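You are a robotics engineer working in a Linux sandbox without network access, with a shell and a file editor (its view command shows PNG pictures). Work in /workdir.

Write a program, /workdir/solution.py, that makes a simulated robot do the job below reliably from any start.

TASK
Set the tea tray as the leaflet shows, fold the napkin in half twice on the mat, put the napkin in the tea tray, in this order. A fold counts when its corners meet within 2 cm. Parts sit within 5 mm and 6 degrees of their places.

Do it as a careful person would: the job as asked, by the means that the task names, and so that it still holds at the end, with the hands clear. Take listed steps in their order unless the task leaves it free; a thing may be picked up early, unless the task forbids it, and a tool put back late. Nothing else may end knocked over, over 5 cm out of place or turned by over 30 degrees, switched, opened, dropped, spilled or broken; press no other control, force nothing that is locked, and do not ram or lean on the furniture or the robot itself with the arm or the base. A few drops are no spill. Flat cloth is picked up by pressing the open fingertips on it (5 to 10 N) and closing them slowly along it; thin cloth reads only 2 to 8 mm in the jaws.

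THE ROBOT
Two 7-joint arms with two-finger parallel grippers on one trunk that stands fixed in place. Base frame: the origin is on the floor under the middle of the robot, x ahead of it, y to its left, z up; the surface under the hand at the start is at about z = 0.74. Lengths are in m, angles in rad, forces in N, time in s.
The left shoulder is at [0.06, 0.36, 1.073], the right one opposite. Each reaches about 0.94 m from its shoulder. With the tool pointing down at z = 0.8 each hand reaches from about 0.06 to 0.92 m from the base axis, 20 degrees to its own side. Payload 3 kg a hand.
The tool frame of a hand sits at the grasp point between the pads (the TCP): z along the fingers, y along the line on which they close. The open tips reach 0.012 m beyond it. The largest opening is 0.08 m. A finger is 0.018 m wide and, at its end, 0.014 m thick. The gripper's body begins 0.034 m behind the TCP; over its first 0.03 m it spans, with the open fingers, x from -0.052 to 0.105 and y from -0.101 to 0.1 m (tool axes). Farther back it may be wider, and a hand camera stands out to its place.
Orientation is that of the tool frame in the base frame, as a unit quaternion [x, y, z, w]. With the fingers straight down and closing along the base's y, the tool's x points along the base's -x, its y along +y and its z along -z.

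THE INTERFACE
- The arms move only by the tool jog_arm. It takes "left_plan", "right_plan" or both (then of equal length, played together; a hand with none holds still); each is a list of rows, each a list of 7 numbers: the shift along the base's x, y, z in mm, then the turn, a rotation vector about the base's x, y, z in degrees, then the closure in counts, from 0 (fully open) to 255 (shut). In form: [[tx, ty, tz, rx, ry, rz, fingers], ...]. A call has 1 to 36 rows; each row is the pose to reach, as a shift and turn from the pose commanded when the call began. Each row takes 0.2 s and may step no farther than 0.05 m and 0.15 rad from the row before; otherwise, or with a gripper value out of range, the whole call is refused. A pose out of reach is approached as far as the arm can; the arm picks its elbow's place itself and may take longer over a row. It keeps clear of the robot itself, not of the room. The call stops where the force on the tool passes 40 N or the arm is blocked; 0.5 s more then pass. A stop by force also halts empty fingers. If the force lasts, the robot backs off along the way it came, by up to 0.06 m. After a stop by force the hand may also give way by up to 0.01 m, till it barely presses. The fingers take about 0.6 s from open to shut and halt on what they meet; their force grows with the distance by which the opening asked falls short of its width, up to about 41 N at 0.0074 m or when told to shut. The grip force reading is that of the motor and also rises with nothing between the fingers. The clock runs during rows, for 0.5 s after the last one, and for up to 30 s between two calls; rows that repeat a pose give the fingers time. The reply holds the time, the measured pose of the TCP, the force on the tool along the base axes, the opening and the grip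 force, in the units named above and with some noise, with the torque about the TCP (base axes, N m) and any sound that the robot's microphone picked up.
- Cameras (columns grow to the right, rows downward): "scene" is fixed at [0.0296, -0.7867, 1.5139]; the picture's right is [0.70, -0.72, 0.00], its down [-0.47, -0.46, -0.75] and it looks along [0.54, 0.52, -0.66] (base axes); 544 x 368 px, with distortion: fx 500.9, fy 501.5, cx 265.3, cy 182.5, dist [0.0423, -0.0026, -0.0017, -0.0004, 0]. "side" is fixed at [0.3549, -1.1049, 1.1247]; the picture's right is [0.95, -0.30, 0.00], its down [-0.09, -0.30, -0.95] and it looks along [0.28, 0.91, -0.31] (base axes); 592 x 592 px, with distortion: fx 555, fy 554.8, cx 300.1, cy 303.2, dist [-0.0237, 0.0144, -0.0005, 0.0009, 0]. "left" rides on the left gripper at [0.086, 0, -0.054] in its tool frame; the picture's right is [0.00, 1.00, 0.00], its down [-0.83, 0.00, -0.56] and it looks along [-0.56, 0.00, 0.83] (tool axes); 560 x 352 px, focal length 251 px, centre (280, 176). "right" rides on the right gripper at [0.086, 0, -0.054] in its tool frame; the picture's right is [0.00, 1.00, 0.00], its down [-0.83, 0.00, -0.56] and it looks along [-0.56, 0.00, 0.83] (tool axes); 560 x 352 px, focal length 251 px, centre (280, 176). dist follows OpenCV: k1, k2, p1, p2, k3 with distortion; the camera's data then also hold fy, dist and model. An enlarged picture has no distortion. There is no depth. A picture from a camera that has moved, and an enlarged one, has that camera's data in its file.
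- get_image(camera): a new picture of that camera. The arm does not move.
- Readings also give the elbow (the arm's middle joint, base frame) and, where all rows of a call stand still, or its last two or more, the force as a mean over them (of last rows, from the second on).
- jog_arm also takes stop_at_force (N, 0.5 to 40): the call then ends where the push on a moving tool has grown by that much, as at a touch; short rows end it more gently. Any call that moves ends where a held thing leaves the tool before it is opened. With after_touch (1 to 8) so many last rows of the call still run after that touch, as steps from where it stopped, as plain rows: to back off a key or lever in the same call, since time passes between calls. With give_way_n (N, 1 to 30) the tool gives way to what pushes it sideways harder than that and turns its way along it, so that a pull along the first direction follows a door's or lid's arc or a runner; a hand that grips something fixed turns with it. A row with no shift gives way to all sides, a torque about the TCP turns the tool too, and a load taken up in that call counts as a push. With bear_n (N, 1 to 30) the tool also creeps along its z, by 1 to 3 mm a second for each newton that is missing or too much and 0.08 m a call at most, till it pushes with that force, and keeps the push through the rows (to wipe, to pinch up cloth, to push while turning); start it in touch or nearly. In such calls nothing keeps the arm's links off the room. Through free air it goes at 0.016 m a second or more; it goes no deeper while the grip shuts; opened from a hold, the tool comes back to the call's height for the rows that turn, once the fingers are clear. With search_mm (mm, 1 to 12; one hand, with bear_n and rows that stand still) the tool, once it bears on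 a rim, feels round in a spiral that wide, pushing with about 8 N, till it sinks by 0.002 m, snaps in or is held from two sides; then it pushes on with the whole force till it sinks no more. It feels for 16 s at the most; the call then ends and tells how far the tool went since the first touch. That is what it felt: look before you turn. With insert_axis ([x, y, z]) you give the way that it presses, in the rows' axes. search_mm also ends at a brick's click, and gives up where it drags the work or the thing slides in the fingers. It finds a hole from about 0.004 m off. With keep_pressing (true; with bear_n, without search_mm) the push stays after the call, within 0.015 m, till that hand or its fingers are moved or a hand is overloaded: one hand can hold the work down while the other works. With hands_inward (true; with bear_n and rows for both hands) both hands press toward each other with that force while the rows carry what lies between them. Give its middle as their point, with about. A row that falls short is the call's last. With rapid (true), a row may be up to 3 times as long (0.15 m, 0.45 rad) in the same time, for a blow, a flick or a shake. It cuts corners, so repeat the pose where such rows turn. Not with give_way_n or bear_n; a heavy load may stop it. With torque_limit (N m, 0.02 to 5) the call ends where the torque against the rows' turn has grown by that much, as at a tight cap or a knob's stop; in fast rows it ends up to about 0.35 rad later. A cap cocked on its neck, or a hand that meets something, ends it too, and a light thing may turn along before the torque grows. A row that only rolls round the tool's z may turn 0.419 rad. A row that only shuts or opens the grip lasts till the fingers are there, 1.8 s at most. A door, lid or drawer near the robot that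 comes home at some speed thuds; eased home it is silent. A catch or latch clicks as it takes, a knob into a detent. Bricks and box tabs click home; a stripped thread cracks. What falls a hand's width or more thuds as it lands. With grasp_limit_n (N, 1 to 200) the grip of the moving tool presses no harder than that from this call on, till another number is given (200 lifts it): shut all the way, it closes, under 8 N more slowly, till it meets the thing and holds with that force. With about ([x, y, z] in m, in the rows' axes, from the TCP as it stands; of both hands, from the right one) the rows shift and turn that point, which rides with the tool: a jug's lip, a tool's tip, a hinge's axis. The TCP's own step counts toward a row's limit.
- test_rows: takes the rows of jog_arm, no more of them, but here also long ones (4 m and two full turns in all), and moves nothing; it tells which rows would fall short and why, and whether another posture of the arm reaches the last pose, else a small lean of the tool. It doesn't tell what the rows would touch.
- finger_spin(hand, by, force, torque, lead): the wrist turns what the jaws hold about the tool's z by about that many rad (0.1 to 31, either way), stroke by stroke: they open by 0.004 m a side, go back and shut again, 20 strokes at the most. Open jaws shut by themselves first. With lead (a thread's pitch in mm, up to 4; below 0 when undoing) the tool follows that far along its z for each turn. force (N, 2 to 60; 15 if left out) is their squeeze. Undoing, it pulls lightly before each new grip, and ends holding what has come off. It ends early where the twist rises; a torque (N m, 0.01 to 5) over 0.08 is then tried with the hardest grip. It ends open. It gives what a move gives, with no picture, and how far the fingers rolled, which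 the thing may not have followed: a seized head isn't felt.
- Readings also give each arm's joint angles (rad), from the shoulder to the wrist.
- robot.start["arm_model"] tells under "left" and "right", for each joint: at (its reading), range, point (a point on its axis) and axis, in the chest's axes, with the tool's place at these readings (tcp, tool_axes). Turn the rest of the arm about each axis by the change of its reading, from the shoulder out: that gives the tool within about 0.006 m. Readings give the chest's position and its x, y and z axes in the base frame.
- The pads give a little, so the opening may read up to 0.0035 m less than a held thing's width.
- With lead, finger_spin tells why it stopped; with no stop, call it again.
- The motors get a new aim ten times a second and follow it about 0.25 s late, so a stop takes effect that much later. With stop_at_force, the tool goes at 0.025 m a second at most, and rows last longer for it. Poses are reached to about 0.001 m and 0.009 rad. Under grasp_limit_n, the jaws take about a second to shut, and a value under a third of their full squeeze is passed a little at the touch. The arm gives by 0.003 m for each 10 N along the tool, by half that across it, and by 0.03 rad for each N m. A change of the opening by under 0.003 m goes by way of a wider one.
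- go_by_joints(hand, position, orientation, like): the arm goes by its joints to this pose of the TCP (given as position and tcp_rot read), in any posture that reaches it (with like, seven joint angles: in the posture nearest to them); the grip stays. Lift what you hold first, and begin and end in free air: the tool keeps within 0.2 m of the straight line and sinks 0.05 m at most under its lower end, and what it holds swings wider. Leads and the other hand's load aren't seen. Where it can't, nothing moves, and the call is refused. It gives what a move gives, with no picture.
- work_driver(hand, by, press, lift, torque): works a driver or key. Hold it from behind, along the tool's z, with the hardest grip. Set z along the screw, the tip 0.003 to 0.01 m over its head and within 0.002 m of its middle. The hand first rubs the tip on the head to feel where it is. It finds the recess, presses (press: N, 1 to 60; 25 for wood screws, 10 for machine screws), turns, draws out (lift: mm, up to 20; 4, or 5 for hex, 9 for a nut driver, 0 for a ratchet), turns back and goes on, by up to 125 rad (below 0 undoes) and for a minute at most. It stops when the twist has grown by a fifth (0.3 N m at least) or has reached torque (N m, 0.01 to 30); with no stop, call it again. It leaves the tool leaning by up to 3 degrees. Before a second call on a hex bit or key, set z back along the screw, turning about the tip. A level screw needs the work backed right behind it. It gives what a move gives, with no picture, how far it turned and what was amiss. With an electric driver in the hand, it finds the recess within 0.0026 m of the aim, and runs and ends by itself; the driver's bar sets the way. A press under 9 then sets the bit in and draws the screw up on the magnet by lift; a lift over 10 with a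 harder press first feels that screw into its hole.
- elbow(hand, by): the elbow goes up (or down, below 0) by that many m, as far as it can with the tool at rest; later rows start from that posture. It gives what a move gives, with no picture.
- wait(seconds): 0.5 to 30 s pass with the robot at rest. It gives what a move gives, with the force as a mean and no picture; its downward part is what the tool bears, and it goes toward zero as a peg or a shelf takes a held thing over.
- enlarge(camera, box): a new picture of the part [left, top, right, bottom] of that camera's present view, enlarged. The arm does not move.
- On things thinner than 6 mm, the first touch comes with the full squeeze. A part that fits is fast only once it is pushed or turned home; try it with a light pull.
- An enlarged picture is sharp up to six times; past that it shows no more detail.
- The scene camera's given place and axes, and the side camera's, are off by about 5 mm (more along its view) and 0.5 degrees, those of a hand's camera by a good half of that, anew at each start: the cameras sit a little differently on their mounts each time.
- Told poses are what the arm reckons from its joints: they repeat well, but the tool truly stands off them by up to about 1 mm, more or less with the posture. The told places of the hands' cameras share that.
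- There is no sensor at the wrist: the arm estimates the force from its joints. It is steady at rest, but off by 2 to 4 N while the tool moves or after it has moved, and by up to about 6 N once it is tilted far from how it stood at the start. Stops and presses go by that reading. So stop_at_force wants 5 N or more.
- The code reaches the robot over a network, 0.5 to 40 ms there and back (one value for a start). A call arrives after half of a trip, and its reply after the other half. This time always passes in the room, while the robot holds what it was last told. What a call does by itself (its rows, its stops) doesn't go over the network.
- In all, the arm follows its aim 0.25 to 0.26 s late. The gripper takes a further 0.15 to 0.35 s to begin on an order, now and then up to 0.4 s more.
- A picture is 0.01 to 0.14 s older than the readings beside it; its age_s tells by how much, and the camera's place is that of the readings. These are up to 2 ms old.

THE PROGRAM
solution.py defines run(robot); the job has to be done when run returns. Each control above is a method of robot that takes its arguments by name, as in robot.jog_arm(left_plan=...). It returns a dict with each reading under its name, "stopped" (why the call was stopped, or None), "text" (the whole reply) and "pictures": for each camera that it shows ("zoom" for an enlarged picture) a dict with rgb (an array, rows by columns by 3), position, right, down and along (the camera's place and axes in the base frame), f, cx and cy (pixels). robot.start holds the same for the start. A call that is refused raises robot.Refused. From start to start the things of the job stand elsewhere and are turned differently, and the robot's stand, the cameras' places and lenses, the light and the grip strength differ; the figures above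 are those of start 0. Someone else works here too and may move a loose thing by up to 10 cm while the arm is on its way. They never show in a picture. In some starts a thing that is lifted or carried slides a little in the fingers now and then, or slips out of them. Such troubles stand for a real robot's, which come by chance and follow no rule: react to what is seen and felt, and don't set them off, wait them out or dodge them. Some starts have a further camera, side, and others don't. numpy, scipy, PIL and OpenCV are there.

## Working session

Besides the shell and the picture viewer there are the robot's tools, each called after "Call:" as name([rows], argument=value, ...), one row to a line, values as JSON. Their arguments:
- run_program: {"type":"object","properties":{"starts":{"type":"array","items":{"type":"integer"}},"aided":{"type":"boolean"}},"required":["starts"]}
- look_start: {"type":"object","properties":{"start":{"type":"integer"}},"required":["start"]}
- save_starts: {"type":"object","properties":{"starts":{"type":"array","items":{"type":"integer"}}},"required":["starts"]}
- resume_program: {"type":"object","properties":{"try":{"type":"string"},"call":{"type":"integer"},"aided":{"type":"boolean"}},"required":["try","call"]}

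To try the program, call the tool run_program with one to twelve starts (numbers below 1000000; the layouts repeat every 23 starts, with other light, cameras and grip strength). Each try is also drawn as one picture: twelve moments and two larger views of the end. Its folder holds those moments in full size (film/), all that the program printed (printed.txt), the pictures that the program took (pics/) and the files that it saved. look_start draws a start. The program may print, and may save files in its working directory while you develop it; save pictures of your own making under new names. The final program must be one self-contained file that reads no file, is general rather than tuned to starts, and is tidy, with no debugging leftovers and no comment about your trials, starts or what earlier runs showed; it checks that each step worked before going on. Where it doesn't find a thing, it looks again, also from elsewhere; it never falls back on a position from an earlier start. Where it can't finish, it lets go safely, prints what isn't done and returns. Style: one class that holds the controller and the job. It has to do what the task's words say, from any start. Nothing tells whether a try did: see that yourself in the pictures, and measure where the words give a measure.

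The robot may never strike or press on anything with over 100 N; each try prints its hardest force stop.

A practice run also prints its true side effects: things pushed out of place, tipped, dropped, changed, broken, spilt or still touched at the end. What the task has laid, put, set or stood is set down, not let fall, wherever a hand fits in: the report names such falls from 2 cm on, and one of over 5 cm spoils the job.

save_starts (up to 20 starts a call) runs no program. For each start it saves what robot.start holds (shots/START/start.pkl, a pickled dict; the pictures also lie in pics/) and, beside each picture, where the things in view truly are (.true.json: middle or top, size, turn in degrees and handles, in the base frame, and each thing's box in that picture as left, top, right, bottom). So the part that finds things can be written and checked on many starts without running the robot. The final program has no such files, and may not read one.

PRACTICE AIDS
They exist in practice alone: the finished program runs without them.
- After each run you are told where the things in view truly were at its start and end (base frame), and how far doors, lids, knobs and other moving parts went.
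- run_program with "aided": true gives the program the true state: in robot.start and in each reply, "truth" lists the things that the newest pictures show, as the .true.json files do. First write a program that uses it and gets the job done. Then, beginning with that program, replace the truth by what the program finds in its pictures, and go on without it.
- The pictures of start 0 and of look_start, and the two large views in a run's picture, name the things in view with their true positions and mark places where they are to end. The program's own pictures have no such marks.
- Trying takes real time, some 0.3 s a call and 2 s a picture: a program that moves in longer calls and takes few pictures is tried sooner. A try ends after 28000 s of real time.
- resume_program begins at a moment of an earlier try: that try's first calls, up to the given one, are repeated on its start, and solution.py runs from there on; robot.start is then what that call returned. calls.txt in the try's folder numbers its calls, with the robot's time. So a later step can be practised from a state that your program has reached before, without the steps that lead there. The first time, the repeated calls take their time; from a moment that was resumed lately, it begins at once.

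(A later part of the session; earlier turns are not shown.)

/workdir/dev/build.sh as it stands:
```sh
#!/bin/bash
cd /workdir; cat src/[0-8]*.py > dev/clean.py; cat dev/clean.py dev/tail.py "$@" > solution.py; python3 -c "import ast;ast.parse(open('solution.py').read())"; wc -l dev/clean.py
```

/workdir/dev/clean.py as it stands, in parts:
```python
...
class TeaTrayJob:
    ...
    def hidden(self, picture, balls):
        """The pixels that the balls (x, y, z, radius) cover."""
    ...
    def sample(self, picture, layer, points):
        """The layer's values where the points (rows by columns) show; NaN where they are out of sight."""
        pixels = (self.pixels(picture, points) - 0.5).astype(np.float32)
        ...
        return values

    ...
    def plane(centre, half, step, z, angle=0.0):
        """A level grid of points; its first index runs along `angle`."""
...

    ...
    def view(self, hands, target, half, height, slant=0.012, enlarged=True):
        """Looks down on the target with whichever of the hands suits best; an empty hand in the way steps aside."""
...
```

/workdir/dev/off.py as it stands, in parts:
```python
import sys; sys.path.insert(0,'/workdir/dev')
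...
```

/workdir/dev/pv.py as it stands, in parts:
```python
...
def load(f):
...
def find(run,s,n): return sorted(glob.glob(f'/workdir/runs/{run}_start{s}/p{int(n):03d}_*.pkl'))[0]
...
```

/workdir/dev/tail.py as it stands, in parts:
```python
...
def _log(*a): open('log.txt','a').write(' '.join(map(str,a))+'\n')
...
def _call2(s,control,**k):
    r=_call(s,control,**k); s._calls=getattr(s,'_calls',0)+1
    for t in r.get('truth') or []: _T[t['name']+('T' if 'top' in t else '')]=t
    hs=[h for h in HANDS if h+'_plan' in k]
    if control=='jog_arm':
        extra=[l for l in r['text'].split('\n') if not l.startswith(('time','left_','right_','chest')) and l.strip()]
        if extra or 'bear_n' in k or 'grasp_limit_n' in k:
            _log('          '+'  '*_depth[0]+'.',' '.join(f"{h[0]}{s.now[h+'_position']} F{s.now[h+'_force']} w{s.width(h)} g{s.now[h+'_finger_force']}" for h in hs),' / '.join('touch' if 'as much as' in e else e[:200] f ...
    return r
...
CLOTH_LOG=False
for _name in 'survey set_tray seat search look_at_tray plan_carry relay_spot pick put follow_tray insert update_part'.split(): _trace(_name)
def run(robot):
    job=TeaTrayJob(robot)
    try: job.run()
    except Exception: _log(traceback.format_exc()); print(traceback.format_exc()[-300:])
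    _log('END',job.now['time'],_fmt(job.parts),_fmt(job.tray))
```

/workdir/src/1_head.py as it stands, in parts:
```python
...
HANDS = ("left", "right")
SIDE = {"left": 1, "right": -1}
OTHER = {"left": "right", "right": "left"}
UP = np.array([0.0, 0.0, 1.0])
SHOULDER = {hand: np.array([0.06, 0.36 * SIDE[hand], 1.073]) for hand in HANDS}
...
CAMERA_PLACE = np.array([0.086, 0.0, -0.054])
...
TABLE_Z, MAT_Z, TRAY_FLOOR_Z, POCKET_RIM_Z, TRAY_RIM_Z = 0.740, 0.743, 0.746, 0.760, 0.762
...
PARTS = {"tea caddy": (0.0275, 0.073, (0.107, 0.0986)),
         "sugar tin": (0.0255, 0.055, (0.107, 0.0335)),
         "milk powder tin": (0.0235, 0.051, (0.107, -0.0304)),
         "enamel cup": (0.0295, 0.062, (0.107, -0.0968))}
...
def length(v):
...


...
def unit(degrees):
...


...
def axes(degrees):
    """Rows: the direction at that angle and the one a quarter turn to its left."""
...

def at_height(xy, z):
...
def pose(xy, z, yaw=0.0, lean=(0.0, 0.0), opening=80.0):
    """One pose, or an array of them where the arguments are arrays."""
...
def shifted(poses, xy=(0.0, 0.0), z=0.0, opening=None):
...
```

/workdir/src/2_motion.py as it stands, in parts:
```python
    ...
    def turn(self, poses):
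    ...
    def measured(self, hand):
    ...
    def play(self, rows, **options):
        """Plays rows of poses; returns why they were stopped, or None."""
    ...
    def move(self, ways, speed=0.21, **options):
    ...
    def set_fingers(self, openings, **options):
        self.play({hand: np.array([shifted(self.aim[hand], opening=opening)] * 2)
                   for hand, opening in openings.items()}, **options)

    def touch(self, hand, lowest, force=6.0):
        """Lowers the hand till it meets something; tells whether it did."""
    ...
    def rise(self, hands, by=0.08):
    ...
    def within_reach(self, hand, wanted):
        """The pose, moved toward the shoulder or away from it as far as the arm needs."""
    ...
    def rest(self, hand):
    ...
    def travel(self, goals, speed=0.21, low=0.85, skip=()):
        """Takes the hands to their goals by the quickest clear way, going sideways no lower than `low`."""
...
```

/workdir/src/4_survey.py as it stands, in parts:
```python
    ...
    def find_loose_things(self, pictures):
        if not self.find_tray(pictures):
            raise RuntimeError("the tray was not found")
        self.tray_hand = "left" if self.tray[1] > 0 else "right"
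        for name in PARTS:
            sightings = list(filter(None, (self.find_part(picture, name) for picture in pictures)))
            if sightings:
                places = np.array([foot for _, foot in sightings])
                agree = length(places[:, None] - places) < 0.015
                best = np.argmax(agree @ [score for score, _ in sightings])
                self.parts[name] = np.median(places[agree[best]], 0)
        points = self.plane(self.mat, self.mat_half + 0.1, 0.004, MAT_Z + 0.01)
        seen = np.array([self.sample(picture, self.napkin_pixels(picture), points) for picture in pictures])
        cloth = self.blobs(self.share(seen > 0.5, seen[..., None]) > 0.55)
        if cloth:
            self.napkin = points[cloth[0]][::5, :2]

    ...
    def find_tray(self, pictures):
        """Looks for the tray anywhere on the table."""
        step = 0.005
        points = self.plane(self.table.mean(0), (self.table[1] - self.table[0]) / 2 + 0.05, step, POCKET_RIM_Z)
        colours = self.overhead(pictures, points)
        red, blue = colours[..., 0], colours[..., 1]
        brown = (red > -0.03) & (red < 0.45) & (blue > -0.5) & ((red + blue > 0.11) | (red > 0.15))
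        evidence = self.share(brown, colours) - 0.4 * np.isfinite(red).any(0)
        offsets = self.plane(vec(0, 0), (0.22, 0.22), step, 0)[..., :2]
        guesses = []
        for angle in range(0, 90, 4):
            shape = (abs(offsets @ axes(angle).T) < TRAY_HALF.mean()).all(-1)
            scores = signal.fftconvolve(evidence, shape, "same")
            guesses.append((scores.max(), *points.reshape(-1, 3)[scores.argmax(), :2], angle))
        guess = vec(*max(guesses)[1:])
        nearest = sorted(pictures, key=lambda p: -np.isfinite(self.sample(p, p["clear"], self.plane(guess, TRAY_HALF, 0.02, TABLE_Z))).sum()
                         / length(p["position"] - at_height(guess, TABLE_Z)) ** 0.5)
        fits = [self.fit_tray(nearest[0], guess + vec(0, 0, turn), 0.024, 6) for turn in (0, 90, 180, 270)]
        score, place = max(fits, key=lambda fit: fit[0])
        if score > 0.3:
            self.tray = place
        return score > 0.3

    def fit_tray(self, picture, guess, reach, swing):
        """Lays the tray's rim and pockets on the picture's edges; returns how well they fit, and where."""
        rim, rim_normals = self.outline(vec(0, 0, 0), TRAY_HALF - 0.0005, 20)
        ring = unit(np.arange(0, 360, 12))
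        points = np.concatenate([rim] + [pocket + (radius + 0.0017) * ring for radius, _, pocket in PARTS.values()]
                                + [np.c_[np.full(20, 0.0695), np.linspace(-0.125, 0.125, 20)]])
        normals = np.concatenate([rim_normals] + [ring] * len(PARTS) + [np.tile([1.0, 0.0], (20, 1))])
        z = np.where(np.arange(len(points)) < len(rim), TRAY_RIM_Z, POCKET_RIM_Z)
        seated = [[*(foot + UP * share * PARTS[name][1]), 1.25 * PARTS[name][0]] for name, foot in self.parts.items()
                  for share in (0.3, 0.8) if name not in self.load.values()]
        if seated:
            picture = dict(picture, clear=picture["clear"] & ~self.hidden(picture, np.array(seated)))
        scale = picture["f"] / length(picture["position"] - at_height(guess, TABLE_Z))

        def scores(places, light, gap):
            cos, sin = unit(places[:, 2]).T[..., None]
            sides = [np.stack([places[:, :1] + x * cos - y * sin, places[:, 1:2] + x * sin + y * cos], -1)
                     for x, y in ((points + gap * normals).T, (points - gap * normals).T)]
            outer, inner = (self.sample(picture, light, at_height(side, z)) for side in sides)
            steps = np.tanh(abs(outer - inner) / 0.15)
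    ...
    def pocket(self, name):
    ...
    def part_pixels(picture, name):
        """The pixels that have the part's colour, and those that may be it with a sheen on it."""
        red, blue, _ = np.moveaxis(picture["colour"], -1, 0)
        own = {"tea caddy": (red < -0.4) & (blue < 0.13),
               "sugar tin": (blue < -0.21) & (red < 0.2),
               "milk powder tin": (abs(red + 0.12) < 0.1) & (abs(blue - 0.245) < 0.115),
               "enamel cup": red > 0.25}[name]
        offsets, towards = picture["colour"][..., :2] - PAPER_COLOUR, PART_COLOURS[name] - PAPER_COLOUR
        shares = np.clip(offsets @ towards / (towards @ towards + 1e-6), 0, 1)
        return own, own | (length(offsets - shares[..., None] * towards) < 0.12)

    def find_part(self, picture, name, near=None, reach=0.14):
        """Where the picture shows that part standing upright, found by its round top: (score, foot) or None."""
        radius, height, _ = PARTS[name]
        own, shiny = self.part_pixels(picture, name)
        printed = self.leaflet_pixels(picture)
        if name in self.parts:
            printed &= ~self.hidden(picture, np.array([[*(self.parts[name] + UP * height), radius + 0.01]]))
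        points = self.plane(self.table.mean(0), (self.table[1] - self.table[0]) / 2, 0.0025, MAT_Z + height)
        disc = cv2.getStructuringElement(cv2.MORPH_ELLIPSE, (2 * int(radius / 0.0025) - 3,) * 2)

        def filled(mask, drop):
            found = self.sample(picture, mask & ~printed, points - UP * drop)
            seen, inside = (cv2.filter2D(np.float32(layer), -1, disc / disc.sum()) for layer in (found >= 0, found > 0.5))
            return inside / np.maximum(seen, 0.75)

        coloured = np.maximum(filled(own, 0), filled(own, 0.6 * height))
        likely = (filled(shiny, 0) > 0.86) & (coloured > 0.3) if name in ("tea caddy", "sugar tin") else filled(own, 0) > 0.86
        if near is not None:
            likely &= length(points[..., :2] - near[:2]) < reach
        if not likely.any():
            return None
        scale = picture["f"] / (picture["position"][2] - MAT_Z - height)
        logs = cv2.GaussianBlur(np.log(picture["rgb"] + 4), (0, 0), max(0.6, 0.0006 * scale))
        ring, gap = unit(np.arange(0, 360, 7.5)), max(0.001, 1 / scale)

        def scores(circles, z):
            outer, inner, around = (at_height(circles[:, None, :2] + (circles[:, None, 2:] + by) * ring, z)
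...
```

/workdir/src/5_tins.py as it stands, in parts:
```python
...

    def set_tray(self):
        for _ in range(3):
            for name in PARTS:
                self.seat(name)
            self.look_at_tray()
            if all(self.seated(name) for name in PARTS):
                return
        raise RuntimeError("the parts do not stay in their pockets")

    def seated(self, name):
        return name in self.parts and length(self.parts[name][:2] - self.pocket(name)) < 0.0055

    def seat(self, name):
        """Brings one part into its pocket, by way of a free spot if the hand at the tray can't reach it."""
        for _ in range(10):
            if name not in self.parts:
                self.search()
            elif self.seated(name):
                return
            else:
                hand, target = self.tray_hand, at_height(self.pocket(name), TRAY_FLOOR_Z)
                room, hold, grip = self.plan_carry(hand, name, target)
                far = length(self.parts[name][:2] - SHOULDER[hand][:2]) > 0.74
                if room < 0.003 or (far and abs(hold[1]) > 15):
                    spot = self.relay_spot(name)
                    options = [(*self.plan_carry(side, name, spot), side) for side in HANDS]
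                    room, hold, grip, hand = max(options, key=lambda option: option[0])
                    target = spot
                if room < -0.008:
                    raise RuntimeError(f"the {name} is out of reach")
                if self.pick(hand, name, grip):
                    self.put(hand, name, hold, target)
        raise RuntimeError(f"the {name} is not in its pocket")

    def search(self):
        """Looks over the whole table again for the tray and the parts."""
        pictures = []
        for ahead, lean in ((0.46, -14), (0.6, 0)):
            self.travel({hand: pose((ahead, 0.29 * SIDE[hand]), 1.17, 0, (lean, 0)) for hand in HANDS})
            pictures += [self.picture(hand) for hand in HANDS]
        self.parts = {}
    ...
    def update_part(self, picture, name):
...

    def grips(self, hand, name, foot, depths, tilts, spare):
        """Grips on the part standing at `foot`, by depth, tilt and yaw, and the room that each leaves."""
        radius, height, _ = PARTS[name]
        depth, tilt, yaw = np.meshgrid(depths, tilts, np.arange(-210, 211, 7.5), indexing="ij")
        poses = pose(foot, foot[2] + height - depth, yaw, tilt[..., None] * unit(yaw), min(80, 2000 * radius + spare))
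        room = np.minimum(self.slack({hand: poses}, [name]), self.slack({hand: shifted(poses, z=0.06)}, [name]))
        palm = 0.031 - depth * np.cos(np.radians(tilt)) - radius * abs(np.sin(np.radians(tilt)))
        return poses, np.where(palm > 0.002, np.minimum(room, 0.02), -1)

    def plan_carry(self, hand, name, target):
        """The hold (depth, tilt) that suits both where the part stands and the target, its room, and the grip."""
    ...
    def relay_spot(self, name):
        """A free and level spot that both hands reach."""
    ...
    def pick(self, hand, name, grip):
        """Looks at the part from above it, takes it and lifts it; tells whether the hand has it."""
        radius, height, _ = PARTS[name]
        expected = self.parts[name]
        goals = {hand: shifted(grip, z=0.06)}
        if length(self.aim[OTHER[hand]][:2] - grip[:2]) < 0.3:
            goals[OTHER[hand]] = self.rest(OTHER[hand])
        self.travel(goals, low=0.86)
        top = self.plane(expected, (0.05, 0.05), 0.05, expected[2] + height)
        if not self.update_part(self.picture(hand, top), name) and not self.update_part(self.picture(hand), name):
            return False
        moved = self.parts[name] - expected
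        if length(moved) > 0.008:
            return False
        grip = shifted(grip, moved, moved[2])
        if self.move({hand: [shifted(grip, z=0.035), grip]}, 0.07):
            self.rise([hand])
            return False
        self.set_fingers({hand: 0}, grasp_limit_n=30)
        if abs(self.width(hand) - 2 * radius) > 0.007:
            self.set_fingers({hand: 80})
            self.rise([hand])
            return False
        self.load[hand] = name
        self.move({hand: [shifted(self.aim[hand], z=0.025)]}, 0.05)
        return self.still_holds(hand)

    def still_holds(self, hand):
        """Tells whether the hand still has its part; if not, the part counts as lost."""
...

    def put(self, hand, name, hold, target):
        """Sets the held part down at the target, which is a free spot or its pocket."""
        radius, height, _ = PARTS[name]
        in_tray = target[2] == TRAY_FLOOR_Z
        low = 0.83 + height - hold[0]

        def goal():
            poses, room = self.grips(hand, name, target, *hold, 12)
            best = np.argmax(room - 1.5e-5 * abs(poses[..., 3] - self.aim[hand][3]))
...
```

View /workdir/dev/a.png

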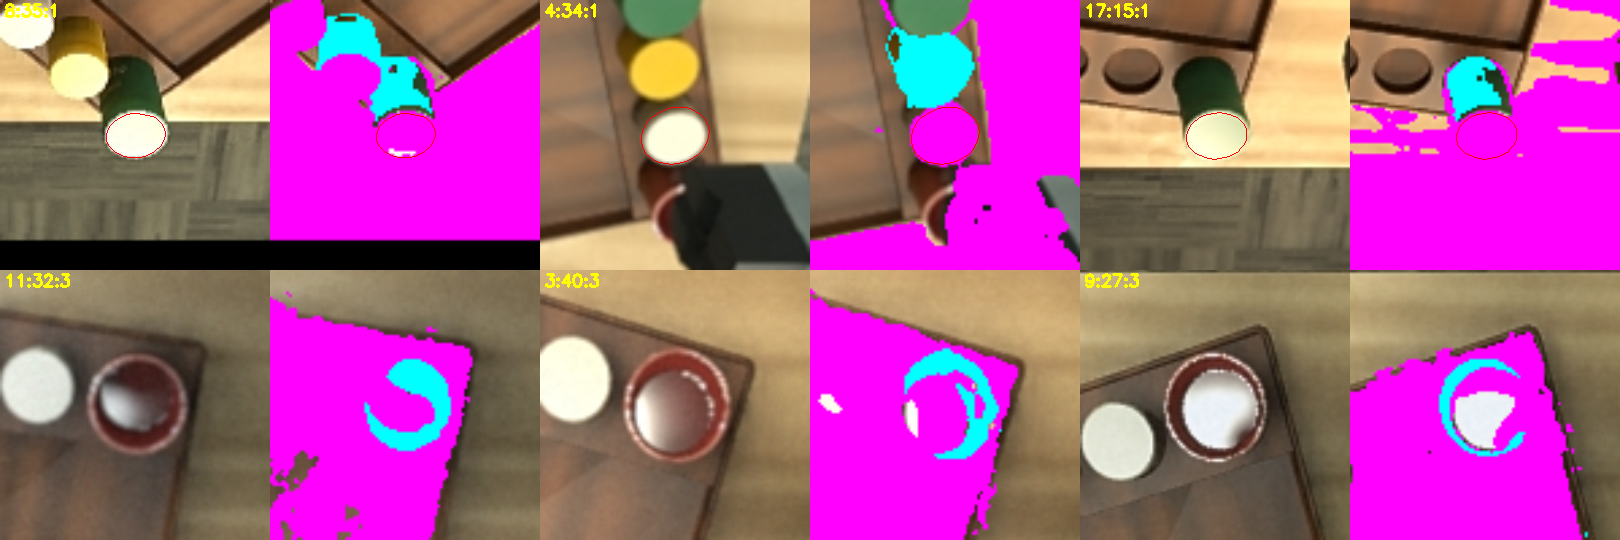

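```bash
cd /workdir; python3 - <<'E'
s=open('src/4_survey.py').read()
s=s.replace('(blue < -0.21) & (red < 0.2)','(blue < -0.21) & (abs(red) < 0.2)')
s=s.replace('''        likely = (filled(shiny, 0) > 0.86) & (coloured > 0.3) if name in ("tea caddy", "sugar tin") else filled(own, 0) > 0.86
        if near is not None:
''','''        likely = filled(own, 0) > 0.86
        if name in ("tea caddy", "sugar tin") or reach < 0.02:
            likely |= (filled(shiny, 0) > 0.7) & (coloured > 0.25)
        if near is not None:
''')
s=s.replace('''        for name in PARTS:
            sightings = list(filter(None, (self.find_part(picture, name) for picture in pictures)))
            if sightings:''','''        for name in [name for name in PARTS if not self.seated(name)]:
            sightings = list(filter(None, (self.find_part(picture, name) for picture in pictures)))
            self.parts.pop(name, None)
            if sightings:''')
s=s.replace('''        if score > 0.3:
            self.tray = place
        return score > 0.3
''','''        if score > 0.3:
            self.place_tray(place)
        return score > 0.3

    def place_tray(self, place):
        """Takes the tray's new place; the parts in its pockets go with it."""
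        inside = [name for name in PARTS if self.seated(name)]
        self.tray = place
        self.parts.update({name: at_height(self.pocket(name), TRAY_FLOOR_Z) for name in inside})
''')
s=s.replace('''                  for share in (0.3, 0.8) if name not in self.load.values()]
        if seated:
            picture = dict(picture, clear=picture["clear"] & ~self.hidden(picture, np.array(seated)))''','''                  for share in (0.3, 0.8) if name not in self.load.values()]
        if standing:
            picture = dict(picture, clear=picture["clear"] & ~self.hidden(picture, np.array(standing)))''').replace("        seated = [[*(foot + UP * share","        standing = [[*(foot + UP * share")
s=s.replace("                  for share in (0.3, 0.8) if name","                    for share in (0.3, 0.8) if name")
open('src/4_survey.py','w').write(s)

s=open('src/2_motion.py').read()
s=s.replace('''        self.play({hand: np.array([shifted(self.aim[hand], opening=opening)] * 2)
                   for hand, opening in openings.items()}, **options)''','''        self.play({hand: np.array([shifted(self.measured(hand), opening=opening)] * 2)
                   for hand, opening in openings.items()}, **options)''')
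open('src/2_motion.py','w').write(s)

s=open('src/5_tins.py').read()
a=s.index('    def set_tray('); b=s.index('    def grips(')
s=s[:a]+'''    def set_tray(self):
        for _ in range(3):
            for name in PARTS:
                self.seat(name)
            if self.tray_is_set():
                return
        raise RuntimeError("the parts do not stay in their pockets")

    def seated(self, name):
        return name in self.parts and length(self.parts[name][:2] - self.pocket(name)) < 0.0055

    def tray_is_set(self):
        """Looks at the tray, from more sides if need be; a part that doesn't show in its pocket counts as lost."""
        unseen = set(PARTS)
        for shift in ((0.05, 0), (0.1, 0.09), (0.1, -0.09)):
            picture = self.look_at_tray(shift)
            unseen = {name for name in unseen if not self.find_part(picture, name, self.pocket(name), 0.006)}
            if not unseen:
                return True
        self.parts = {name: foot for name, foot in self.parts.items() if name not in unseen}
        return False

    def seat(self, name):
        """Brings one part into its pocket, by way of a free spot if the hand at the tray can't reach it."""
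        for attempt in range(12):
            if name not in self.parts:
                self.search(attempt)
            elif self.seated(name):
                return
            else:
                hand, target = self.tray_hand, at_height(self.pocket(name), TRAY_FLOOR_Z)
                room, hold, grip = self.plan_carry(hand, name, target)
                far = length(self.parts[name][:2] - SHOULDER[hand][:2]) > 0.74
                if room < 0.003 or (far and abs(hold[1]) > 15):
                    target = self.relay_spot(name)
                    options = [(*self.plan_carry(side, name, target), side) for side in HANDS]
                    room, hold, grip, hand = max(options, key=lambda option: option[0])
                if room < -0.008:
                    del self.parts[name]
                elif self.pick(hand, name, grip):
                    self.put(hand, name, hold, target)
        raise RuntimeError(f"the {name} is not in its pocket")

    def search(self, attempt=0):
        """Looks over the whole table again for the tray and the loose parts, from another side at each attempt."""
        pictures, yaw = [], (0, -35, 35)[attempt % 3]
        for ahead, lean in ((0.46, -14), (0.6, 0)):
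            self.travel({hand: pose((ahead, 0.29 * SIDE[hand]), 1.17, yaw * SIDE[hand], (lean, 0)) for hand in HANDS})
            pictures += [self.picture(hand) for hand in HANDS]
        self.find_loose_things(pictures)

    def look_at_tray(self, shift=(0.0, 0.0)):
        """Finds the tray anew, looking at a point that is shifted from its middle; returns the picture."""
        for attempt in range(3):
            picture = self.view([self.tray_hand], self.tray[:2] + shift @ axes(self.tray[2]), 0.2, 0.44, enlarged=False)
            score, place = self.fit_tray(picture, self.tray, 0.006, 2)
            if score > 0.5:
                self.place_tray(place)
            if score > 0.5 or self.find_tray([picture]):
                return picture
            self.search(attempt)
        raise RuntimeError("the tray was not found")

'''+s[b:]
s=s.replace('''        top = self.plane(expected, (0.05, 0.05), 0.05, expected[2] + height)
        if not self.update_part(self.picture(hand, top), name) and not self.update_part(self.picture(hand), name):
            return False
        moved = self.parts[name] - expected
''','''        found = self.find_part(self.picture(hand), name, expected)
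        if not found:
            del self.parts[name]
            return False
        self.parts[name], moved = found[1], found[1] - expected
''').replace('''        radius, height, _ = PARTS[name]
        expected = self.parts[name]
''','''        radius, expected = PARTS[name][0], self.parts[name]
''')
s=s.replace('''        if self.move({hand: [shifted(grip, z=0.035), grip]}, 0.07):
            self.rise([hand])
            return False
        self.set_fingers({hand: 0}, grasp_limit_n=30)
''','''        if self.move({hand: [shifted(grip, z=0.035), grip]}, 0.05):
            self.rise([hand])
            return False
        self.set_fingers({hand: 0}, grasp_limit_n=22)
''')
a=s.index('    def put(')
s=s[:a]+'''    def hold_over(self, hand, name, hold, target):
        """The pose in which the held part stands on the target."""
        poses, room = self.grips(hand, name, target, *hold, 12)
        return shifted(poses.reshape(-1, 7)[np.argmax(room - 1.5e-5 * abs(poses[..., 3] - self.aim[hand][3]))], opening=0)

    def carry(self, hand, goal, hold):
        """Takes the held part to the goal over the other parts; tells whether the hand still has it."""
        goals = {hand: goal}
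        if length(self.aim[OTHER[hand]][:2] - goal[:2]) < 0.35:
            goals[OTHER[hand]] = self.rest(OTHER[hand])
        self.travel(goals, 0.18, 0.83 + PARTS[self.load[hand]][1] - hold[0])
        return self.still_holds(hand)

    def put(self, hand, name, hold, target):
        """Sets the held part down at the target, which is its pocket or a free spot."""
        if target[2] == TRAY_FLOOR_Z:
            if self.insert(hand, name, hold):
                return self.release(hand, name, at_height(self.pocket(name), TRAY_FLOOR_Z))
            target = self.relay_spot(name) if self.load[hand] else None
        if self.load[hand]:
            down = self.hold_over(hand, name, hold, target)
            if self.carry(hand, shifted(down, z=0.09), hold):
                self.move({hand: [shifted(down, z=0.025)]}, 0.09)
                self.touch(hand, down[2] - 0.006)
                if self.still_holds(hand):
                    self.release(hand, name, target)
        return None

    def insert(self, hand, name, hold):
        """Lowers the held part into its pocket, feeling round for it if it lands on the rim; tells whether it is in."""
        for _ in range(3):
            above = shifted(self.hold_over(hand, name, hold, at_height(self.pocket(name), TRAY_FLOOR_Z)), z=0.13)
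            eye = self.turn(above).apply(CAMERA_PLACE)
            ahead = -eye[:2] @ unit(above[3]) - (above[2] + eye[2] - POCKET_RIM_Z) * np.tan(np.radians(12 + hold[1]))
            if not self.carry(hand, self.within_reach(hand, shifted(above, ahead * unit(above[3]))), hold):
                return False
            score, place = self.fit_tray(self.picture(hand), self.tray, 0.006, 2)
            if score < 0.5:
                self.look_at_tray()
                continue
            self.place_tray(place)
            down = self.hold_over(hand, name, hold, at_height(self.pocket(name), TRAY_FLOOR_Z))
            if not self.carry(hand, shifted(down, z=0.085), hold):
                return False
            if not self.move({hand: [shifted(down, z=0.03)]}, 0.06):
                self.touch(hand, down[2] - 0.004)
                met = self.aim[hand][2]
                if 0.007 < met - down[2] < 0.028:
                    self.play({hand: np.array([self.aim[hand]] * 4)}, bear_n=7, search_mm=4, insert_axis=[0, 0, -1])
                if self.aim[hand][2] < max(down[2] + 0.007, met - 0.01):
                    return self.still_holds(hand)
            self.rise([hand])
            if not self.still_holds(hand):
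                return False
        return False

    def release(self, hand, name, foot):
        """Lets go of the part, rises and sees that it stayed; one that clings to a finger is pressed off."""
        radius, height, _ = PARTS[name]
        self.set_fingers({hand: 2000 * radius + 12})
        down = self.aim[hand]
        self.load[hand], self.parts[name] = None, foot
        for _ in range(3):
            self.rise([hand], 0.075)
            picture = self.picture(hand)
            if self.find_part(picture, name, foot, 0.008):
                return
            between = self.plane(self.aim[hand], (0.008, 0.008), 0.004, self.aim[hand][2] - 0.015) - at_height(radius * unit(down[3]), 0)
            if not np.nanmean(self.sample(dict(picture, clear=picture["clear"] | True), self.part_pixels(picture, name)[0], between)) > 0.8:
                break
            self.move({hand: [shifted(down, z=0.02)]}, 0.05)
            self.touch(hand, down[2] - 0.009, 22)
        if foot[2] != TRAY_FLOOR_Z:
            del self.parts[name]
'''
open('src/5_tins.py','w').write(s)
s=open('dev/tail.py').read()
s=s.replace("if not l.startswith(('time','left_','right_','chest')) and l.strip()]","if not l.startswith(('time','left_','right_','chest','stops so far')) and 'joints allow' not in l and 'head pan' not in l and l.strip()]")
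s=s.replace("'survey set_tray seat search look_at_tray plan_carry relay_spot pick put follow_tray insert update_part'","'survey set_tray seat search look_at_tray tray_is_set pick put insert release'")
s=s.replace("except Exception: _log(traceback.format_exc()); print(traceback.format_exc()[-300:])","except Exception as e: _log(''.join(l for l in traceback.format_tb(e.__traceback__) if ', in g\\n' not in l)[-900:],repr(e)); print(repr(e))")
open('dev/tail.py','w').write(s)
E
dev/build.sh
```

```text
934 dev/clean.py
```

Call:
run_program(starts=[2,3,4,7,8,14,17,21], aided=true)

```text
start 2: the program ran to its end; ended at 231 s after 124 calls; force stops 0; side effects: none; picture: runs/048_start2/film.png
truly, at the start (base frame, m): tea tray middle [0.731, 0.409, 0.751], turned -26.0 degrees; tea caddy middle [0.552, -0.464, 0.776], turned 92.0 degrees; sugar tin middle [0.766, -0.436, 0.767], turned 144.0 degrees; milk powder tin middle [0.892, -0.476, 0.765], turned 69.0 degrees; enamel cup middle [0.677, -0.463, 0.771], turned -82.0 degrees; napkin middle [0.714, -0.052, 0.762], its own corners [[0.793, -0.143, 0.744], [0.757, -0.035, 0.744], [0.72, 0.043, 0.749], [0.647, -0.117, 0.744]], 28% lying open; mat top [0.73, -0.095, 0.743], turned 90.0 degrees; tea tray top [0.697, 0.425, 0.746], turned -26.0 degrees; tea tray leaflet middle [0.416, -0.03, 0.873], turned 91.0 degrees
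truly, at the end (base frame, m): tea tray middle [0.721, 0.408, 0.751], turned -26.0 degrees; tea caddy middle [0.86, 0.45, 0.782], turned 88.0 degrees; sugar tin middle [0.832, 0.39, 0.773], turned 144.0 degrees; milk powder tin middle [0.892, -0.476, 0.765], turned 69.0 degrees; enamel cup middle [0.677, -0.463, 0.771], turned -82.0 degrees; napkin middle [0.714, -0.052, 0.762], its own corners [[0.793, -0.143, 0.744], [0.757, -0.035, 0.744], [0.72, 0.043, 0.749], [0.647, -0.117, 0.744]], 28% lying open; mat top [0.73, -0.095, 0.743], turned 90.0 degrees; tea tray top [0.687, 0.425, 0.746], turned -26.0 degrees
RuntimeError('the milk powder tin is not in its pocket')

start 3: the program ran to its end; ended at 12 s after 13 calls; force stops 0; side effects: none; picture: runs/048_start3/film.png
truly, at the start (base frame, m): tea tray middle [0.44, -0.398, 0.751], turned 165.0 degrees; tea caddy middle [0.376, 0.415, 0.776], turned 141.0 degrees; sugar tin middle [0.282, 0.432, 0.767], turned -170.0 degrees; milk powder tin middle [0.479, 0.425, 0.765], turned -119.0 degrees; enamel cup middle [0.625, 0.362, 0.771], turned 33.0 degrees; napkin middle [0.421, 0.071, 0.76], its own corners [[0.376, 0.168, 0.772], [0.395, 0.063, 0.744], [0.468, 0.043, 0.774], [0.491, 0.142, 0.744]], 24% lying open; tea tray top [0.477, -0.408, 0.746], turned 165.0 degrees; tea tray leaflet middle [0.74, 0.064, 0.873], turned -95.0 degrees
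truly, at the end (base frame, m): tea tray middle [0.44, -0.398, 0.751], turned 165.0 degrees; tea caddy middle [0.376, 0.415, 0.776], turned 141.0 degrees; sugar tin middle [0.282, 0.432, 0.767], turned -170.0 degrees; milk powder tin middle [0.479, 0.425, 0.765], turned -119.0 degrees; enamel cup middle [0.625, 0.362, 0.771], turned 33.0 degrees; napkin middle [0.421, 0.071, 0.76], its own corners [[0.376, 0.168, 0.772], [0.395, 0.063, 0.744], [0.468, 0.043, 0.774], [0.491, 0.142, 0.744]], 24% lying open; mat top [0.42, 0.095, 0.743], turned -90.0 degrees; tea tray top [0.477, -0.408, 0.746], turned 165.0 degrees; tea tray leaflet middle [0.74, 0.064, 0.873], turned -95.0 degrees
error("OpenCV(4.12.0) /io/opencv/modules/imgproc/src/imgwarp.cpp:1703: error: (-215:Assertion failed) !_map1.empty() in function 'remap'\n")

start 4: the program ran to its end; ended at 199 s after 115 calls; force stops 0; side effects: none; picture: runs/048_start4/film.png
truly, at the start (base frame, m): tea tray middle [0.698, 0.378, 0.751], turned 105.0 degrees; tea caddy middle [0.536, -0.421, 0.776], turned 146.0 degrees; sugar tin middle [0.739, -0.474, 0.767], turned 135.0 degrees; milk powder tin middle [0.846, -0.482, 0.765], turned -22.0 degrees; enamel cup middle [0.644, -0.411, 0.771], turned -82.0 degrees; napkin middle [0.751, -0.073, 0.761], its own corners [[0.847, -0.113, 0.752], [0.792, -0.038, 0.744], [0.681, 0.076, 0.744], [0.717, -0.169, 0.744]], 31% lying open; mat top [0.73, -0.095, 0.743], turned 90.0 degrees; tea tray top [0.708, 0.341, 0.746], turned 105.0 degrees; tea tray leaflet middle [0.385, 0.062, 0.873], turned 93.0 degrees
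truly, at the end (base frame, m): tea tray middle [0.696, 0.376, 0.751], turned 105.0 degrees; tea caddy middle [0.574, 0.454, 0.782], turned 146.0 degrees; sugar tin middle [0.637, 0.469, 0.773], turned 159.0 degrees; milk powder tin middle [0.699, 0.486, 0.771], turned -22.0 degrees; enamel cup middle [0.765, 0.503, 0.777], turned -84.0 degrees; napkin middle [0.751, -0.073, 0.761], its own corners [[0.847, -0.113, 0.752], [0.792, -0.038, 0.744], [0.681, 0.076, 0.744], [0.717, -0.169, 0.744]], 31% lying open; mat top [0.73, -0.095, 0.743], turned 90.0 degrees; tea tray top [0.706, 0.339, 0.746], turned 105.0 degrees

start 7: the program ran to its end; ended at 226 s after 142 calls; force stops 0; side effects: none; picture: runs/048_start7/film.png
truly, at the start (base frame, m): tea tray middle [0.689, 0.429, 0.751], turned 73.0 degrees; tea caddy middle [0.525, -0.356, 0.776], turned 80.0 degrees; sugar tin middle [0.776, -0.414, 0.767], turned 123.0 degrees; milk powder tin middle [0.664, -0.382, 0.765], turned 129.0 degrees; enamel cup middle [0.896, -0.399, 0.771], turned 46.0 degrees; napkin middle [0.772, -0.021, 0.761], its own corners [[0.89, -0.042, 0.754], [0.792, 0.019, 0.744], [0.753, -0.009, 0.786], [0.754, -0.094, 0.744]], 24% lying open; mat top [0.73, -0.045, 0.743], turned 90.0 degrees; tea tray top [0.678, 0.393, 0.746], turned 73.0 degrees; tea tray leaflet middle [0.388, -0.016, 0.873], turned 93.0 degrees
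truly, at the end (base frame, m): tea tray middle [0.689, 0.429, 0.751], turned 73.0 degrees; tea caddy middle [0.627, 0.562, 0.782], turned 87.0 degrees; sugar tin middle [0.689, 0.54, 0.773], turned 122.0 degrees; milk powder tin middle [0.749, 0.524, 0.771], turned 141.0 degrees; enamel cup middle [0.813, 0.504, 0.777], turned 95.0 degrees; napkin middle [0.772, -0.021, 0.761], its own corners [[0.89, -0.042, 0.754], [0.792, 0.019, 0.744], [0.753, -0.009, 0.786], [0.754, -0.094, 0.744]], 24% lying open; mat top [0.73, -0.045, 0.743], turned 90.0 degrees; tea tray top [0.678, 0.393, 0.746], turned 73.0 degrees; tea tray leaflet middle [0.388, -0.016, 0.873], turned 93.0 degrees

start 8: the program ran to its end; ended at 231 s after 141 calls; force stops 0; side effects: none; picture: runs/048_start8/film.png
truly, at the start (base frame, m): tea tray middle [0.728, 0.393, 0.751], turned -45.0 degrees; tea caddy middle [0.607, -0.414, 0.776], turned -32.0 degrees; sugar tin middle [0.874, -0.491, 0.767], turned 142.0 degrees; milk powder tin middle [0.726, -0.421, 0.765], turned -179.0 degrees; enamel cup middle [0.675, -0.511, 0.771], turned -76.0 degrees; napkin middle [0.714, -0.093, 0.761], its own corners [[0.746, -0.164, 0.747], [0.746, -0.072, 0.744], [0.695, -0.044, 0.787], [0.662, -0.19, 0.744]], 28% lying open; mat top [0.73, -0.095, 0.743], turned 90.0 degrees; tea tray top [0.701, 0.42, 0.746], turned -45.0 degrees; tea tray leaflet middle [0.388, 0.068, 0.873], turned 92.0 degrees
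truly, at the end (base frame, m): tea tray middle [0.731, 0.396, 0.751], turned -45.0 degrees; tea caddy middle [0.878, 0.391, 0.782], turned -39.0 degrees; sugar tin middle [0.831, 0.344, 0.773], turned 82.0 degrees; milk powder tin middle [0.786, 0.301, 0.771], turned -176.0 degrees; enamel cup middle [0.739, 0.255, 0.777], turned -79.0 degrees; napkin middle [0.714, -0.093, 0.761], its own corners [[0.746, -0.164, 0.747], [0.746, -0.072, 0.744], [0.695, -0.044, 0.787], [0.662, -0.19, 0.744]], 28% lying open; mat top [0.73, -0.095, 0.743], turned 90.0 degrees; tea tray top [0.704, 0.423, 0.746], turned -45.0 degrees

start 14: the program ran to its end; ended at 258 s after 158 calls; force stops 0; side effects: none; picture: runs/048_start14/film.png
truly, at the start (base frame, m): tea tray middle [0.665, -0.426, 0.751], turned -84.0 degrees; tea caddy middle [0.876, 0.377, 0.776], turned 84.0 degrees; sugar tin middle [0.596, 0.391, 0.767], turned 93.0 degrees; milk powder tin middle [0.753, 0.454, 0.765], turned -23.0 degrees; enamel cup middle [0.506, 0.325, 0.771], turned 57.0 degrees; napkin middle [0.659, 0.07, 0.765], its own corners [[0.559, 0.096, 0.747], [0.631, 0.021, 0.743], [0.768, -0.003, 0.744], [0.641, 0.152, 0.744]], 25% lying open; mat top [0.67, 0.045, 0.743], turned -90.0 degrees; tea tray top [0.661, -0.389, 0.746], turned -84.0 degrees; tea tray leaflet middle [0.998, -0.149, 0.873], turned -95.0 degrees
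truly, at the end (base frame, m): tea tray middle [0.666, -0.428, 0.751], turned -84.0 degrees; tea caddy middle [0.777, -0.522, 0.782], turned 84.0 degrees; sugar tin middle [0.71, -0.531, 0.773], turned -171.0 degrees; milk powder tin middle [0.647, -0.538, 0.771], turned -21.0 degrees; enamel cup middle [0.506, 0.325, 0.771], turned 57.0 degrees; napkin middle [0.659, 0.07, 0.765], its own corners [[0.559, 0.096, 0.747], [0.631, 0.021, 0.743], [0.768, -0.003, 0.744], [0.641, 0.152, 0.744]], 25% lying open; mat top [0.67, 0.045, 0.743], turned -90.0 degrees; tea tray top [0.662, -0.39, 0.746], turned -84.0 degrees
RuntimeError('the enamel cup is not in its pocket')

start 17: the program ran to its end; ended at 202 s after 126 calls; force stops 0; side effects: none; picture: runs/048_start17/film.png
truly, at the start (base frame, m): tea tray middle [0.704, 0.314, 0.751], turned -9.0 degrees; tea caddy middle [0.462, -0.37, 0.776], turned 135.0 degrees; sugar tin middle [0.743, -0.543, 0.767], turned -50.0 degrees; milk powder tin middle [0.592, -0.551, 0.765], turned -152.0 degrees; enamel cup middle [0.798, -0.448, 0.771], turned -68.0 degrees; napkin middle [0.73, -0.151, 0.761], its own corners [[0.795, -0.237, 0.749], [0.752, -0.134, 0.744], [0.699, -0.1, 0.801], [0.698, -0.251, 0.744]], 28% lying open; mat top [0.73, -0.145, 0.743], turned 90.0 degrees; tea tray top [0.666, 0.32, 0.746], turned -9.0 degrees; tea tray leaflet middle [0.395, -0.072, 0.873], turned 83.0 degrees
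truly, at the end (base frame, m): tea tray middle [0.704, 0.314, 0.751], turned -9.0 degrees; tea caddy middle [0.826, 0.394, 0.782], turned 135.0 degrees; sugar tin middle [0.815, 0.33, 0.773], turned -50.0 degrees; milk powder tin middle [0.806, 0.266, 0.771], turned -151.0 degrees; enamel cup middle [0.795, 0.203, 0.777], turned -55.0 degrees; napkin middle [0.73, -0.151, 0.761], its own corners [[0.795, -0.237, 0.749], [0.752, -0.134, 0.744], [0.699, -0.1, 0.801], [0.698, -0.251, 0.744]], 28% lying open; mat top [0.73, -0.145, 0.743], turned 90.0 degrees; tea tray top [0.666, 0.32, 0.746], turned -9.0 degrees; tea tray leaflet middle [0.395, -0.072, 0.873], turned 83.0 degrees

start 21: the program ran to its end; ended at 204 s after 129 calls; force stops 1, the hardest at 40 N; side effects: none; picture: runs/048_start21/film.png
truly, at the start (base frame, m): tea tray middle [0.687, 0.353, 0.751], turned 158.0 degrees; tea caddy middle [0.527, -0.487, 0.776], turned -28.0 degrees; sugar tin middle [0.714, -0.503, 0.767], turned -19.0 degrees; milk powder tin middle [0.841, -0.55, 0.765], turned 166.0 degrees; enamel cup middle [0.719, -0.422, 0.771], turned -174.0 degrees; napkin middle [0.751, -0.171, 0.761], its own corners [[0.81, -0.255, 0.744], [0.8, -0.148, 0.744], [0.73, -0.128, 0.789], [0.709, -0.276, 0.744]], 28% lying open; mat top [0.73, -0.145, 0.743], turned 90.0 degrees; tea tray top [0.722, 0.339, 0.746], turned 158.0 degrees; tea tray leaflet middle [0.421, -0.066, 0.873], turned 88.0 degrees
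truly, at the end (base frame, m): tea tray middle [0.687, 0.353, 0.751], turned 158.0 degrees; tea caddy middle [0.552, 0.303, 0.782], turned -28.0 degrees; sugar tin middle [0.575, 0.363, 0.773], turned -15.0 degrees; milk powder tin middle [0.599, 0.423, 0.771], turned 166.0 degrees; enamel cup middle [0.625, 0.483, 0.777], turned -176.0 degrees; napkin middle [0.751, -0.171, 0.761], its own corners [[0.81, -0.255, 0.744], [0.8, -0.148, 0.744], [0.73, -0.128, 0.789], [0.709, -0.276, 0.744]], 28% lying open; mat top [0.73, -0.145, 0.743], turned 90.0 degrees; tea tray top [0.722, 0.339, 0.746], turned 158.0 degrees; tea tray leaflet middle [0.421, -0.066, 0.873], turned 88.0 degrees
```

```bash
cd /workdir; tail -14 runs/048_start3/log.txt | cut -c1-200; echo == 2; grep -v "pic p" runs/048_start2/log.txt | cut -c1-200| sed -n '12,75p' | grep -v "True$"; echo == 14;  grep -v "pic p" runs/048_start14/log.txt | cut -c1-160 | grep -A14 "seat .enamel"; echo == 21; grep -B6 -A5 "limit at" runs/048_start21/log.txt | cut -c1-220
```

```text
         ~~~~~~~^^
  File "solution.py", line 929, in run
    self.survey()
    ~~~~~~~~~~~^^
  File "solution.py", line 450, in survey
    self.find_loose_things(pictures)
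    ~~~~~~~~~~~~~~~~~~~~~~^^^^^^^^^^
  File "solution.py", line 565, in find_loose_things
    seen = np.array([self.sample(picture, self.napkin_pixels(picture), points) for picture in pictures])
                     ~~~~~~~~~~~^^^^^^^^^^^^^^^^^^^^^^^^^^^^^^^^^^^^^^^^^^^^^^
  File "solution.py", line 378, in sample
    values = cv2.remap(layer.astype(np.float32), pixels, None, cv2.INTER_LINEAR, borderMode=cv2.BORDER_REPLICATE)
 error("OpenCV(4.12.0) /io/opencv/modules/imgproc/src/imgwarp.cpp:1703: error: (-215:Assertion failed) !_map1.empty() in function 'remap'\n")
END 12.3 {tea caddy:[0.3757, 0.4145, 0.74], sugar tin:[0.2853, 0.4335, 0.74], milk powder tin:[0.479, 0.4232, 0.74], enamel cup:[0.6263, 0.3616, 0.74]} [0.4397, -0.3977, 165.2]
== 2
  46.1 #29     put [left, tea caddy, [0.0200, -15.0000], [0.8722, 0.4481, 0.746]] 
  46.1 #29       insert [left, tea caddy, [0.0200, -15.0000]] 
                  . l[0.8711, 0.4496, 0.812] F[-0.4, 0.2, -0.6] w0.053 g20.6 touch
                  . l[0.875, 0.4529, 0.809] F[-1.0, 3.6, 6.5] w0.0526 g19.8 the left tool went since the first touch: [0.0034, 0.0031, -0.0026]
                  . l[0.8691, 0.452, 0.8103] F[0.3, -1.3, 1.4] w0.0526 g20.2 touch
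                  . l[0.8732, 0.4538, 0.8087] F[-2.6, 5.7, 7.7] w0.0526 g19.6 the left tool went since the first touch: [0.0039, 0.0017, -0.0014]
                  . l[0.8674, 0.4519, 0.8098] F[0.0, 0.1, 2.1] w0.0526 g19.9 touch
                  . l[0.8698, 0.4538, 0.8012] F[-1.1, 0.1, 1.8] w0.0526 g20.0 the left tool went since the first touch: [0.0023, 0.0019, -0.0083] / stopped in row 4 (left hand): it sank and bears agai
 121.7 #49       release [left, tea caddy, [0.8669, 0.4516, 0.746]] 
 124.3 #52   seat [sugar tin] 
 124.3 #52     pick [right, sugar tin, [0.7642, -0.4357, 0.775, 52.5, -3.0438, -3.9668, 71.0]] 
                . r[0.7665, -0.4353, 0.7735] F[-1.0, 0.2, 0.2] w0.0495 g20.9 
 132.6 #57     put [right, sugar tin, [0.0200, -5.0000], [0.606, 0.104, 0.743]] 
                . r[0.6061, 0.1031, 0.7766] F[1.3, -0.3, -0.6] w0.0495 g20.8 touch
 140.6 #60       release [right, sugar tin, [0.606, 0.104, 0.743]] 
 143.0 #63     pick [left, sugar tin, [0.606, 0.104, 0.786, -150.0, 4.3301, 2.5, 71.0]] 
                . l[0.6092, 0.1014, 0.7866] F[-0.5, -0.4, 0.8] w0.0507 g20.9 
 152.2 #68     put [left, sugar tin, [0.0120, -5.0000], [0.8383, 0.3931, 0.746]] 
 152.2 #68       insert [left, sugar tin, [0.0120, -5.0000]] 
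                  . l[0.8342, 0.3903, 0.7896] F[0.2, -0.1, 1.0] w0.0507 g20.5 touch
 160.4 #73       release [left, sugar tin, [0.8341, 0.3897, 0.746]] 
 163.2 #76   seat [milk powder tin] 
 163.2 #76     pick [right, milk powder tin, [0.8893, -0.4747, 0.775, 7.5, 29.7433, 3.9158, 67.0]] 
            -> pick False
 167.6 #78     search [1] 
 173.4 #84     pick [right, milk powder tin, [0.8881, -0.4749, 0.775, 7.5, 29.7433, 3.9158, 67.0]] 
            -> pick False
 179.6 #86     search [3] 
 184.9 #92     pick [right, milk powder tin, [0.8895, -0.4753, 0.771, 0.0, 25.0, 0.0, 67.0]] 
            -> pick False
 191.1 #94     search [5] 
 196.3 #100     pick [right, milk powder tin, [0.8901, -0.4751, 0.771, -22.5, 23.097, -9.5671, 67.0]] 
            -> pick False
 202.7 #102     search [7] 
 208.1 #108     pick [right, milk powder tin, [0.8888, -0.4749, 0.775, 7.5, 29.7433, 3.9158, 67.0]] 
            -> pick False
 214.3 #110     search [9] 
 219.6 #116     pick [right, milk powder tin, [0.8895, -0.4749, 0.775, 7.5, 29.7433, 3.9158, 67.0]] 
            -> pick False
 225.4 #118     search [11] 
  File "solution.py", line 981, in run
    try: job.run()
         ~~~~~~~^^
  File "solution.py", line 930, in run
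    self.set_tray()
    ~~~~~~~~~~~~~^^
  File "solution.py", line 713, in set_tray
    self.seat(name)
    ~~~~~~~~~^^^^^^
  File "solution.py", line 751, in seat
    raise RuntimeError(f"the {name} is not in its pocket")
 RuntimeError('the milk powder tin is not in its pocket')
END 230.8 {tea caddy:[0.8635, 0.4491, 0.746], sugar tin:[0.8348, 0.3906, 0.746], milk powder tin:[0.8896, -0.475, 0.74], enamel cup:[0.6755, -0.4627, 0.74]} [0.724, 0.4076, 333.9]
== 14
 155.0 #86   seat [enamel cup] 
 155.0 #86     pick [right, enamel cup, [0.5076, 0.3242, 0.79, 37.5, 11.9003, 9.1314, 79.0]] 
                . l[0.4698, 0.3303, 1.1198] F[0.1, 2.4, -2.2] w0.0596 g0.0 r[0.5127, 0.2906, 0.86] F[-0.5, -0.1, 0.2] w0.0779 g0.1 right hand out of reach, appr
                . r[0.5123, 0.292, 0.8588] F[0.8, 0.4, -1.4] w0.0779 g0.0 right hand out of reach, approached as far as the arm can: row 1 (row 1: the arm would
                . r[0.5128, 0.2917, 0.8589] F[-0.1, -0.2, -0.1] w0.0 g0.0 
                . r[0.5127, 0.2917, 0.8599] F[-0.3, 0.0, -1.0] w0.0801 g0.2 right hand out of reach, approached as far as the arm can: row 1 (row 1: the arm wou
            -> pick False
 167.1 #92     pick [right, enamel cup, [0.5034, 0.3241, 0.79, 37.5, 11.9003, 9.1314, 79.0]] 
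                . l[0.4698, 0.3303, 1.1201] F[-1.3, 1.9, -1.2] w0.0596 g0.0 r[0.5127, 0.2918, 0.8598] F[-0.3, -0.4, -0.9] w0.0801 g0.1 right hand out of reach, 
                . r[0.5128, 0.2917, 0.8599] F[-0.4, -0.1, -1.8] w0.0801 g0.1 right hand out of reach, approached as far as the arm can: row 1 (row 1: the arm wo
                . r[0.5129, 0.2916, 0.8599] F[-0.6, 0.4, -1.5] w0.0 g23.5 
                . r[0.5129, 0.2916, 0.8599] F[-0.5, 0.4, -1.3] w0.0801 g0.1 right hand out of reach, approached as far as the arm can: row 1 (row 1: the arm wou
            -> pick False
 175.7 #98     pick [right, enamel cup, [0.5036, 0.3235, 0.79, 37.5, 11.9003, 9.1314, 79.0]] 
                . l[0.4705, 0.3304, 1.1202] F[-1.0, 3.2, -1.7] w0.0596 g0.0 r[0.5129, 0.2916, 0.8599] F[0.0, 0.3, -1.2] w0.0801 g0.1 right hand out of reach, ap
== 21
 156.6 #98   seat [enamel cup] 
 156.6 #98     pick [right, enamel cup, [0.7216, -0.4218, 0.782, 45.0, 0.0, 0.0, 79.0]] 
                pic p029_seat_pick right 
                . r[0.7195, -0.4202, 0.7825] F[0.5, -1.3, -0.5] w0.0576 g23.2 
            -> pick True
 165.6 #103     put [right, enamel cup, [0.0200, 0.0000], [0.61, -0.008, 0.743]] 
                . r[0.6105, -0.008, 0.8168] F[0.2, -1.1, -1.0] w0.0673 g0.9 stopped in row 4 (right hand): the force on the tool passed its limit at 40 N (the readings are from after the stop); the commanded pose is now 
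                . r[0.6106, -0.0075, 0.8169] F[0.4, -0.7, -0.9] w0.0432 g0.0 touch
 175.3 #108     search [1] 
                pic p030_seat_search left 
                pic p031_seat_search right 
                pic p032_seat_search left 
```

```bash
cd /workdir; grep -m1 "out of reach" runs/048_start14/log.txt | cut -c130-700; grep -m3 "milk powder tin, .0.88" -A1 runs/048_start2/log.txt | grep pic; python3 - <<'E'
import sys; sys.path.insert(0,'/workdir/dev')
from pv import *
J,p,T=load(find('048',2,9)); print(J.mount,J.mat,J.mat_half)
for n in (29,30,31,34): 
    J,p,T=load(find('048',21,n)); print(n,T['enamel cup'])
J,p,T=load(find('048',3,8)); print(J.mat,J.mat_half)
J,p,T=load(find('043',3,9)); print(J.mat,J.mat_half,J.mount)
E
python3 dev/pv.py 048 3 1 2:17,22,11 21:29,31,34
```

```text
1 right hand out of reach, approached as far as the arm can: row 21 (row 21: the arm would meet the other arm; short by 0.013 m and 0.035 rad)
 163.2 #76     pick [right, milk powder tin, [0.8893, -0.4747, 0.775, 7.5, 29.7433, 3.9158, 67.0]] 
                pic p021_seat_pick right 
 173.4 #84     pick [right, milk powder tin, [0.8881, -0.4749, 0.775, 7.5, 29.7433, 3.9158, 67.0]] 
                pic p026_seat_pick right 
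 184.9 #92     pick [right, milk powder tin, [0.8895, -0.4753, 0.771, 0.0, 25.0, 0.0, 67.0]] 
                pic p031_seat_pick right 
{'left': array([-0.0065,  0.0032,  0.006 ,  0.0015, -0.0008,  0.004 ]), 'right': array([-0.0005, -0.0012,  0.0001, -0.0025,  0.0005,  0.0062])} [ 0.7295 -0.096  -0.2301] [0.1845 0.2489]
29 {'name': 'enamel cup', 'centre': [0.719, -0.422, 0.771], 'size': [0.059, 0.058, 0.062], 'yaw': -174.0, 'tilt': 0, 'foot_top_z': [0.74, 0.802]}
30 {'name': 'enamel cup', 'centre': [0.609, -0.009, 0.774], 'size': [0.059, 0.058, 0.062], 'yaw': -177.0, 'tilt': 0, 'foot_top_z': [0.743, 0.805]}
31 {'name': 'enamel cup', 'centre': [0.609, -0.009, 0.774], 'size': [0.059, 0.058, 0.062], 'yaw': -177.0, 'tilt': 0, 'foot_top_z': [0.743, 0.805]}
34 {'name': 'enamel cup', 'centre': [0.609, -0.009, 0.774], 'size': [0.059, 0.058, 0.062], 'yaw': -177.0, 'tilt': 0, 'foot_top_z': [0.743, 0.805]}
[0.438 0.096 0.   ] [0.166 0.246]
[ 0.1973  0.0955 -0.1445] [0.4079 0.2502] {'left': array([ 0.0008,  0.0018, -0.0032,  0.0005, -0.0001,  0.0036]), 'right': array([ 0.001 , -0.0025,  0.0011,  0.0031, -0.0028,  0.0007])}
```

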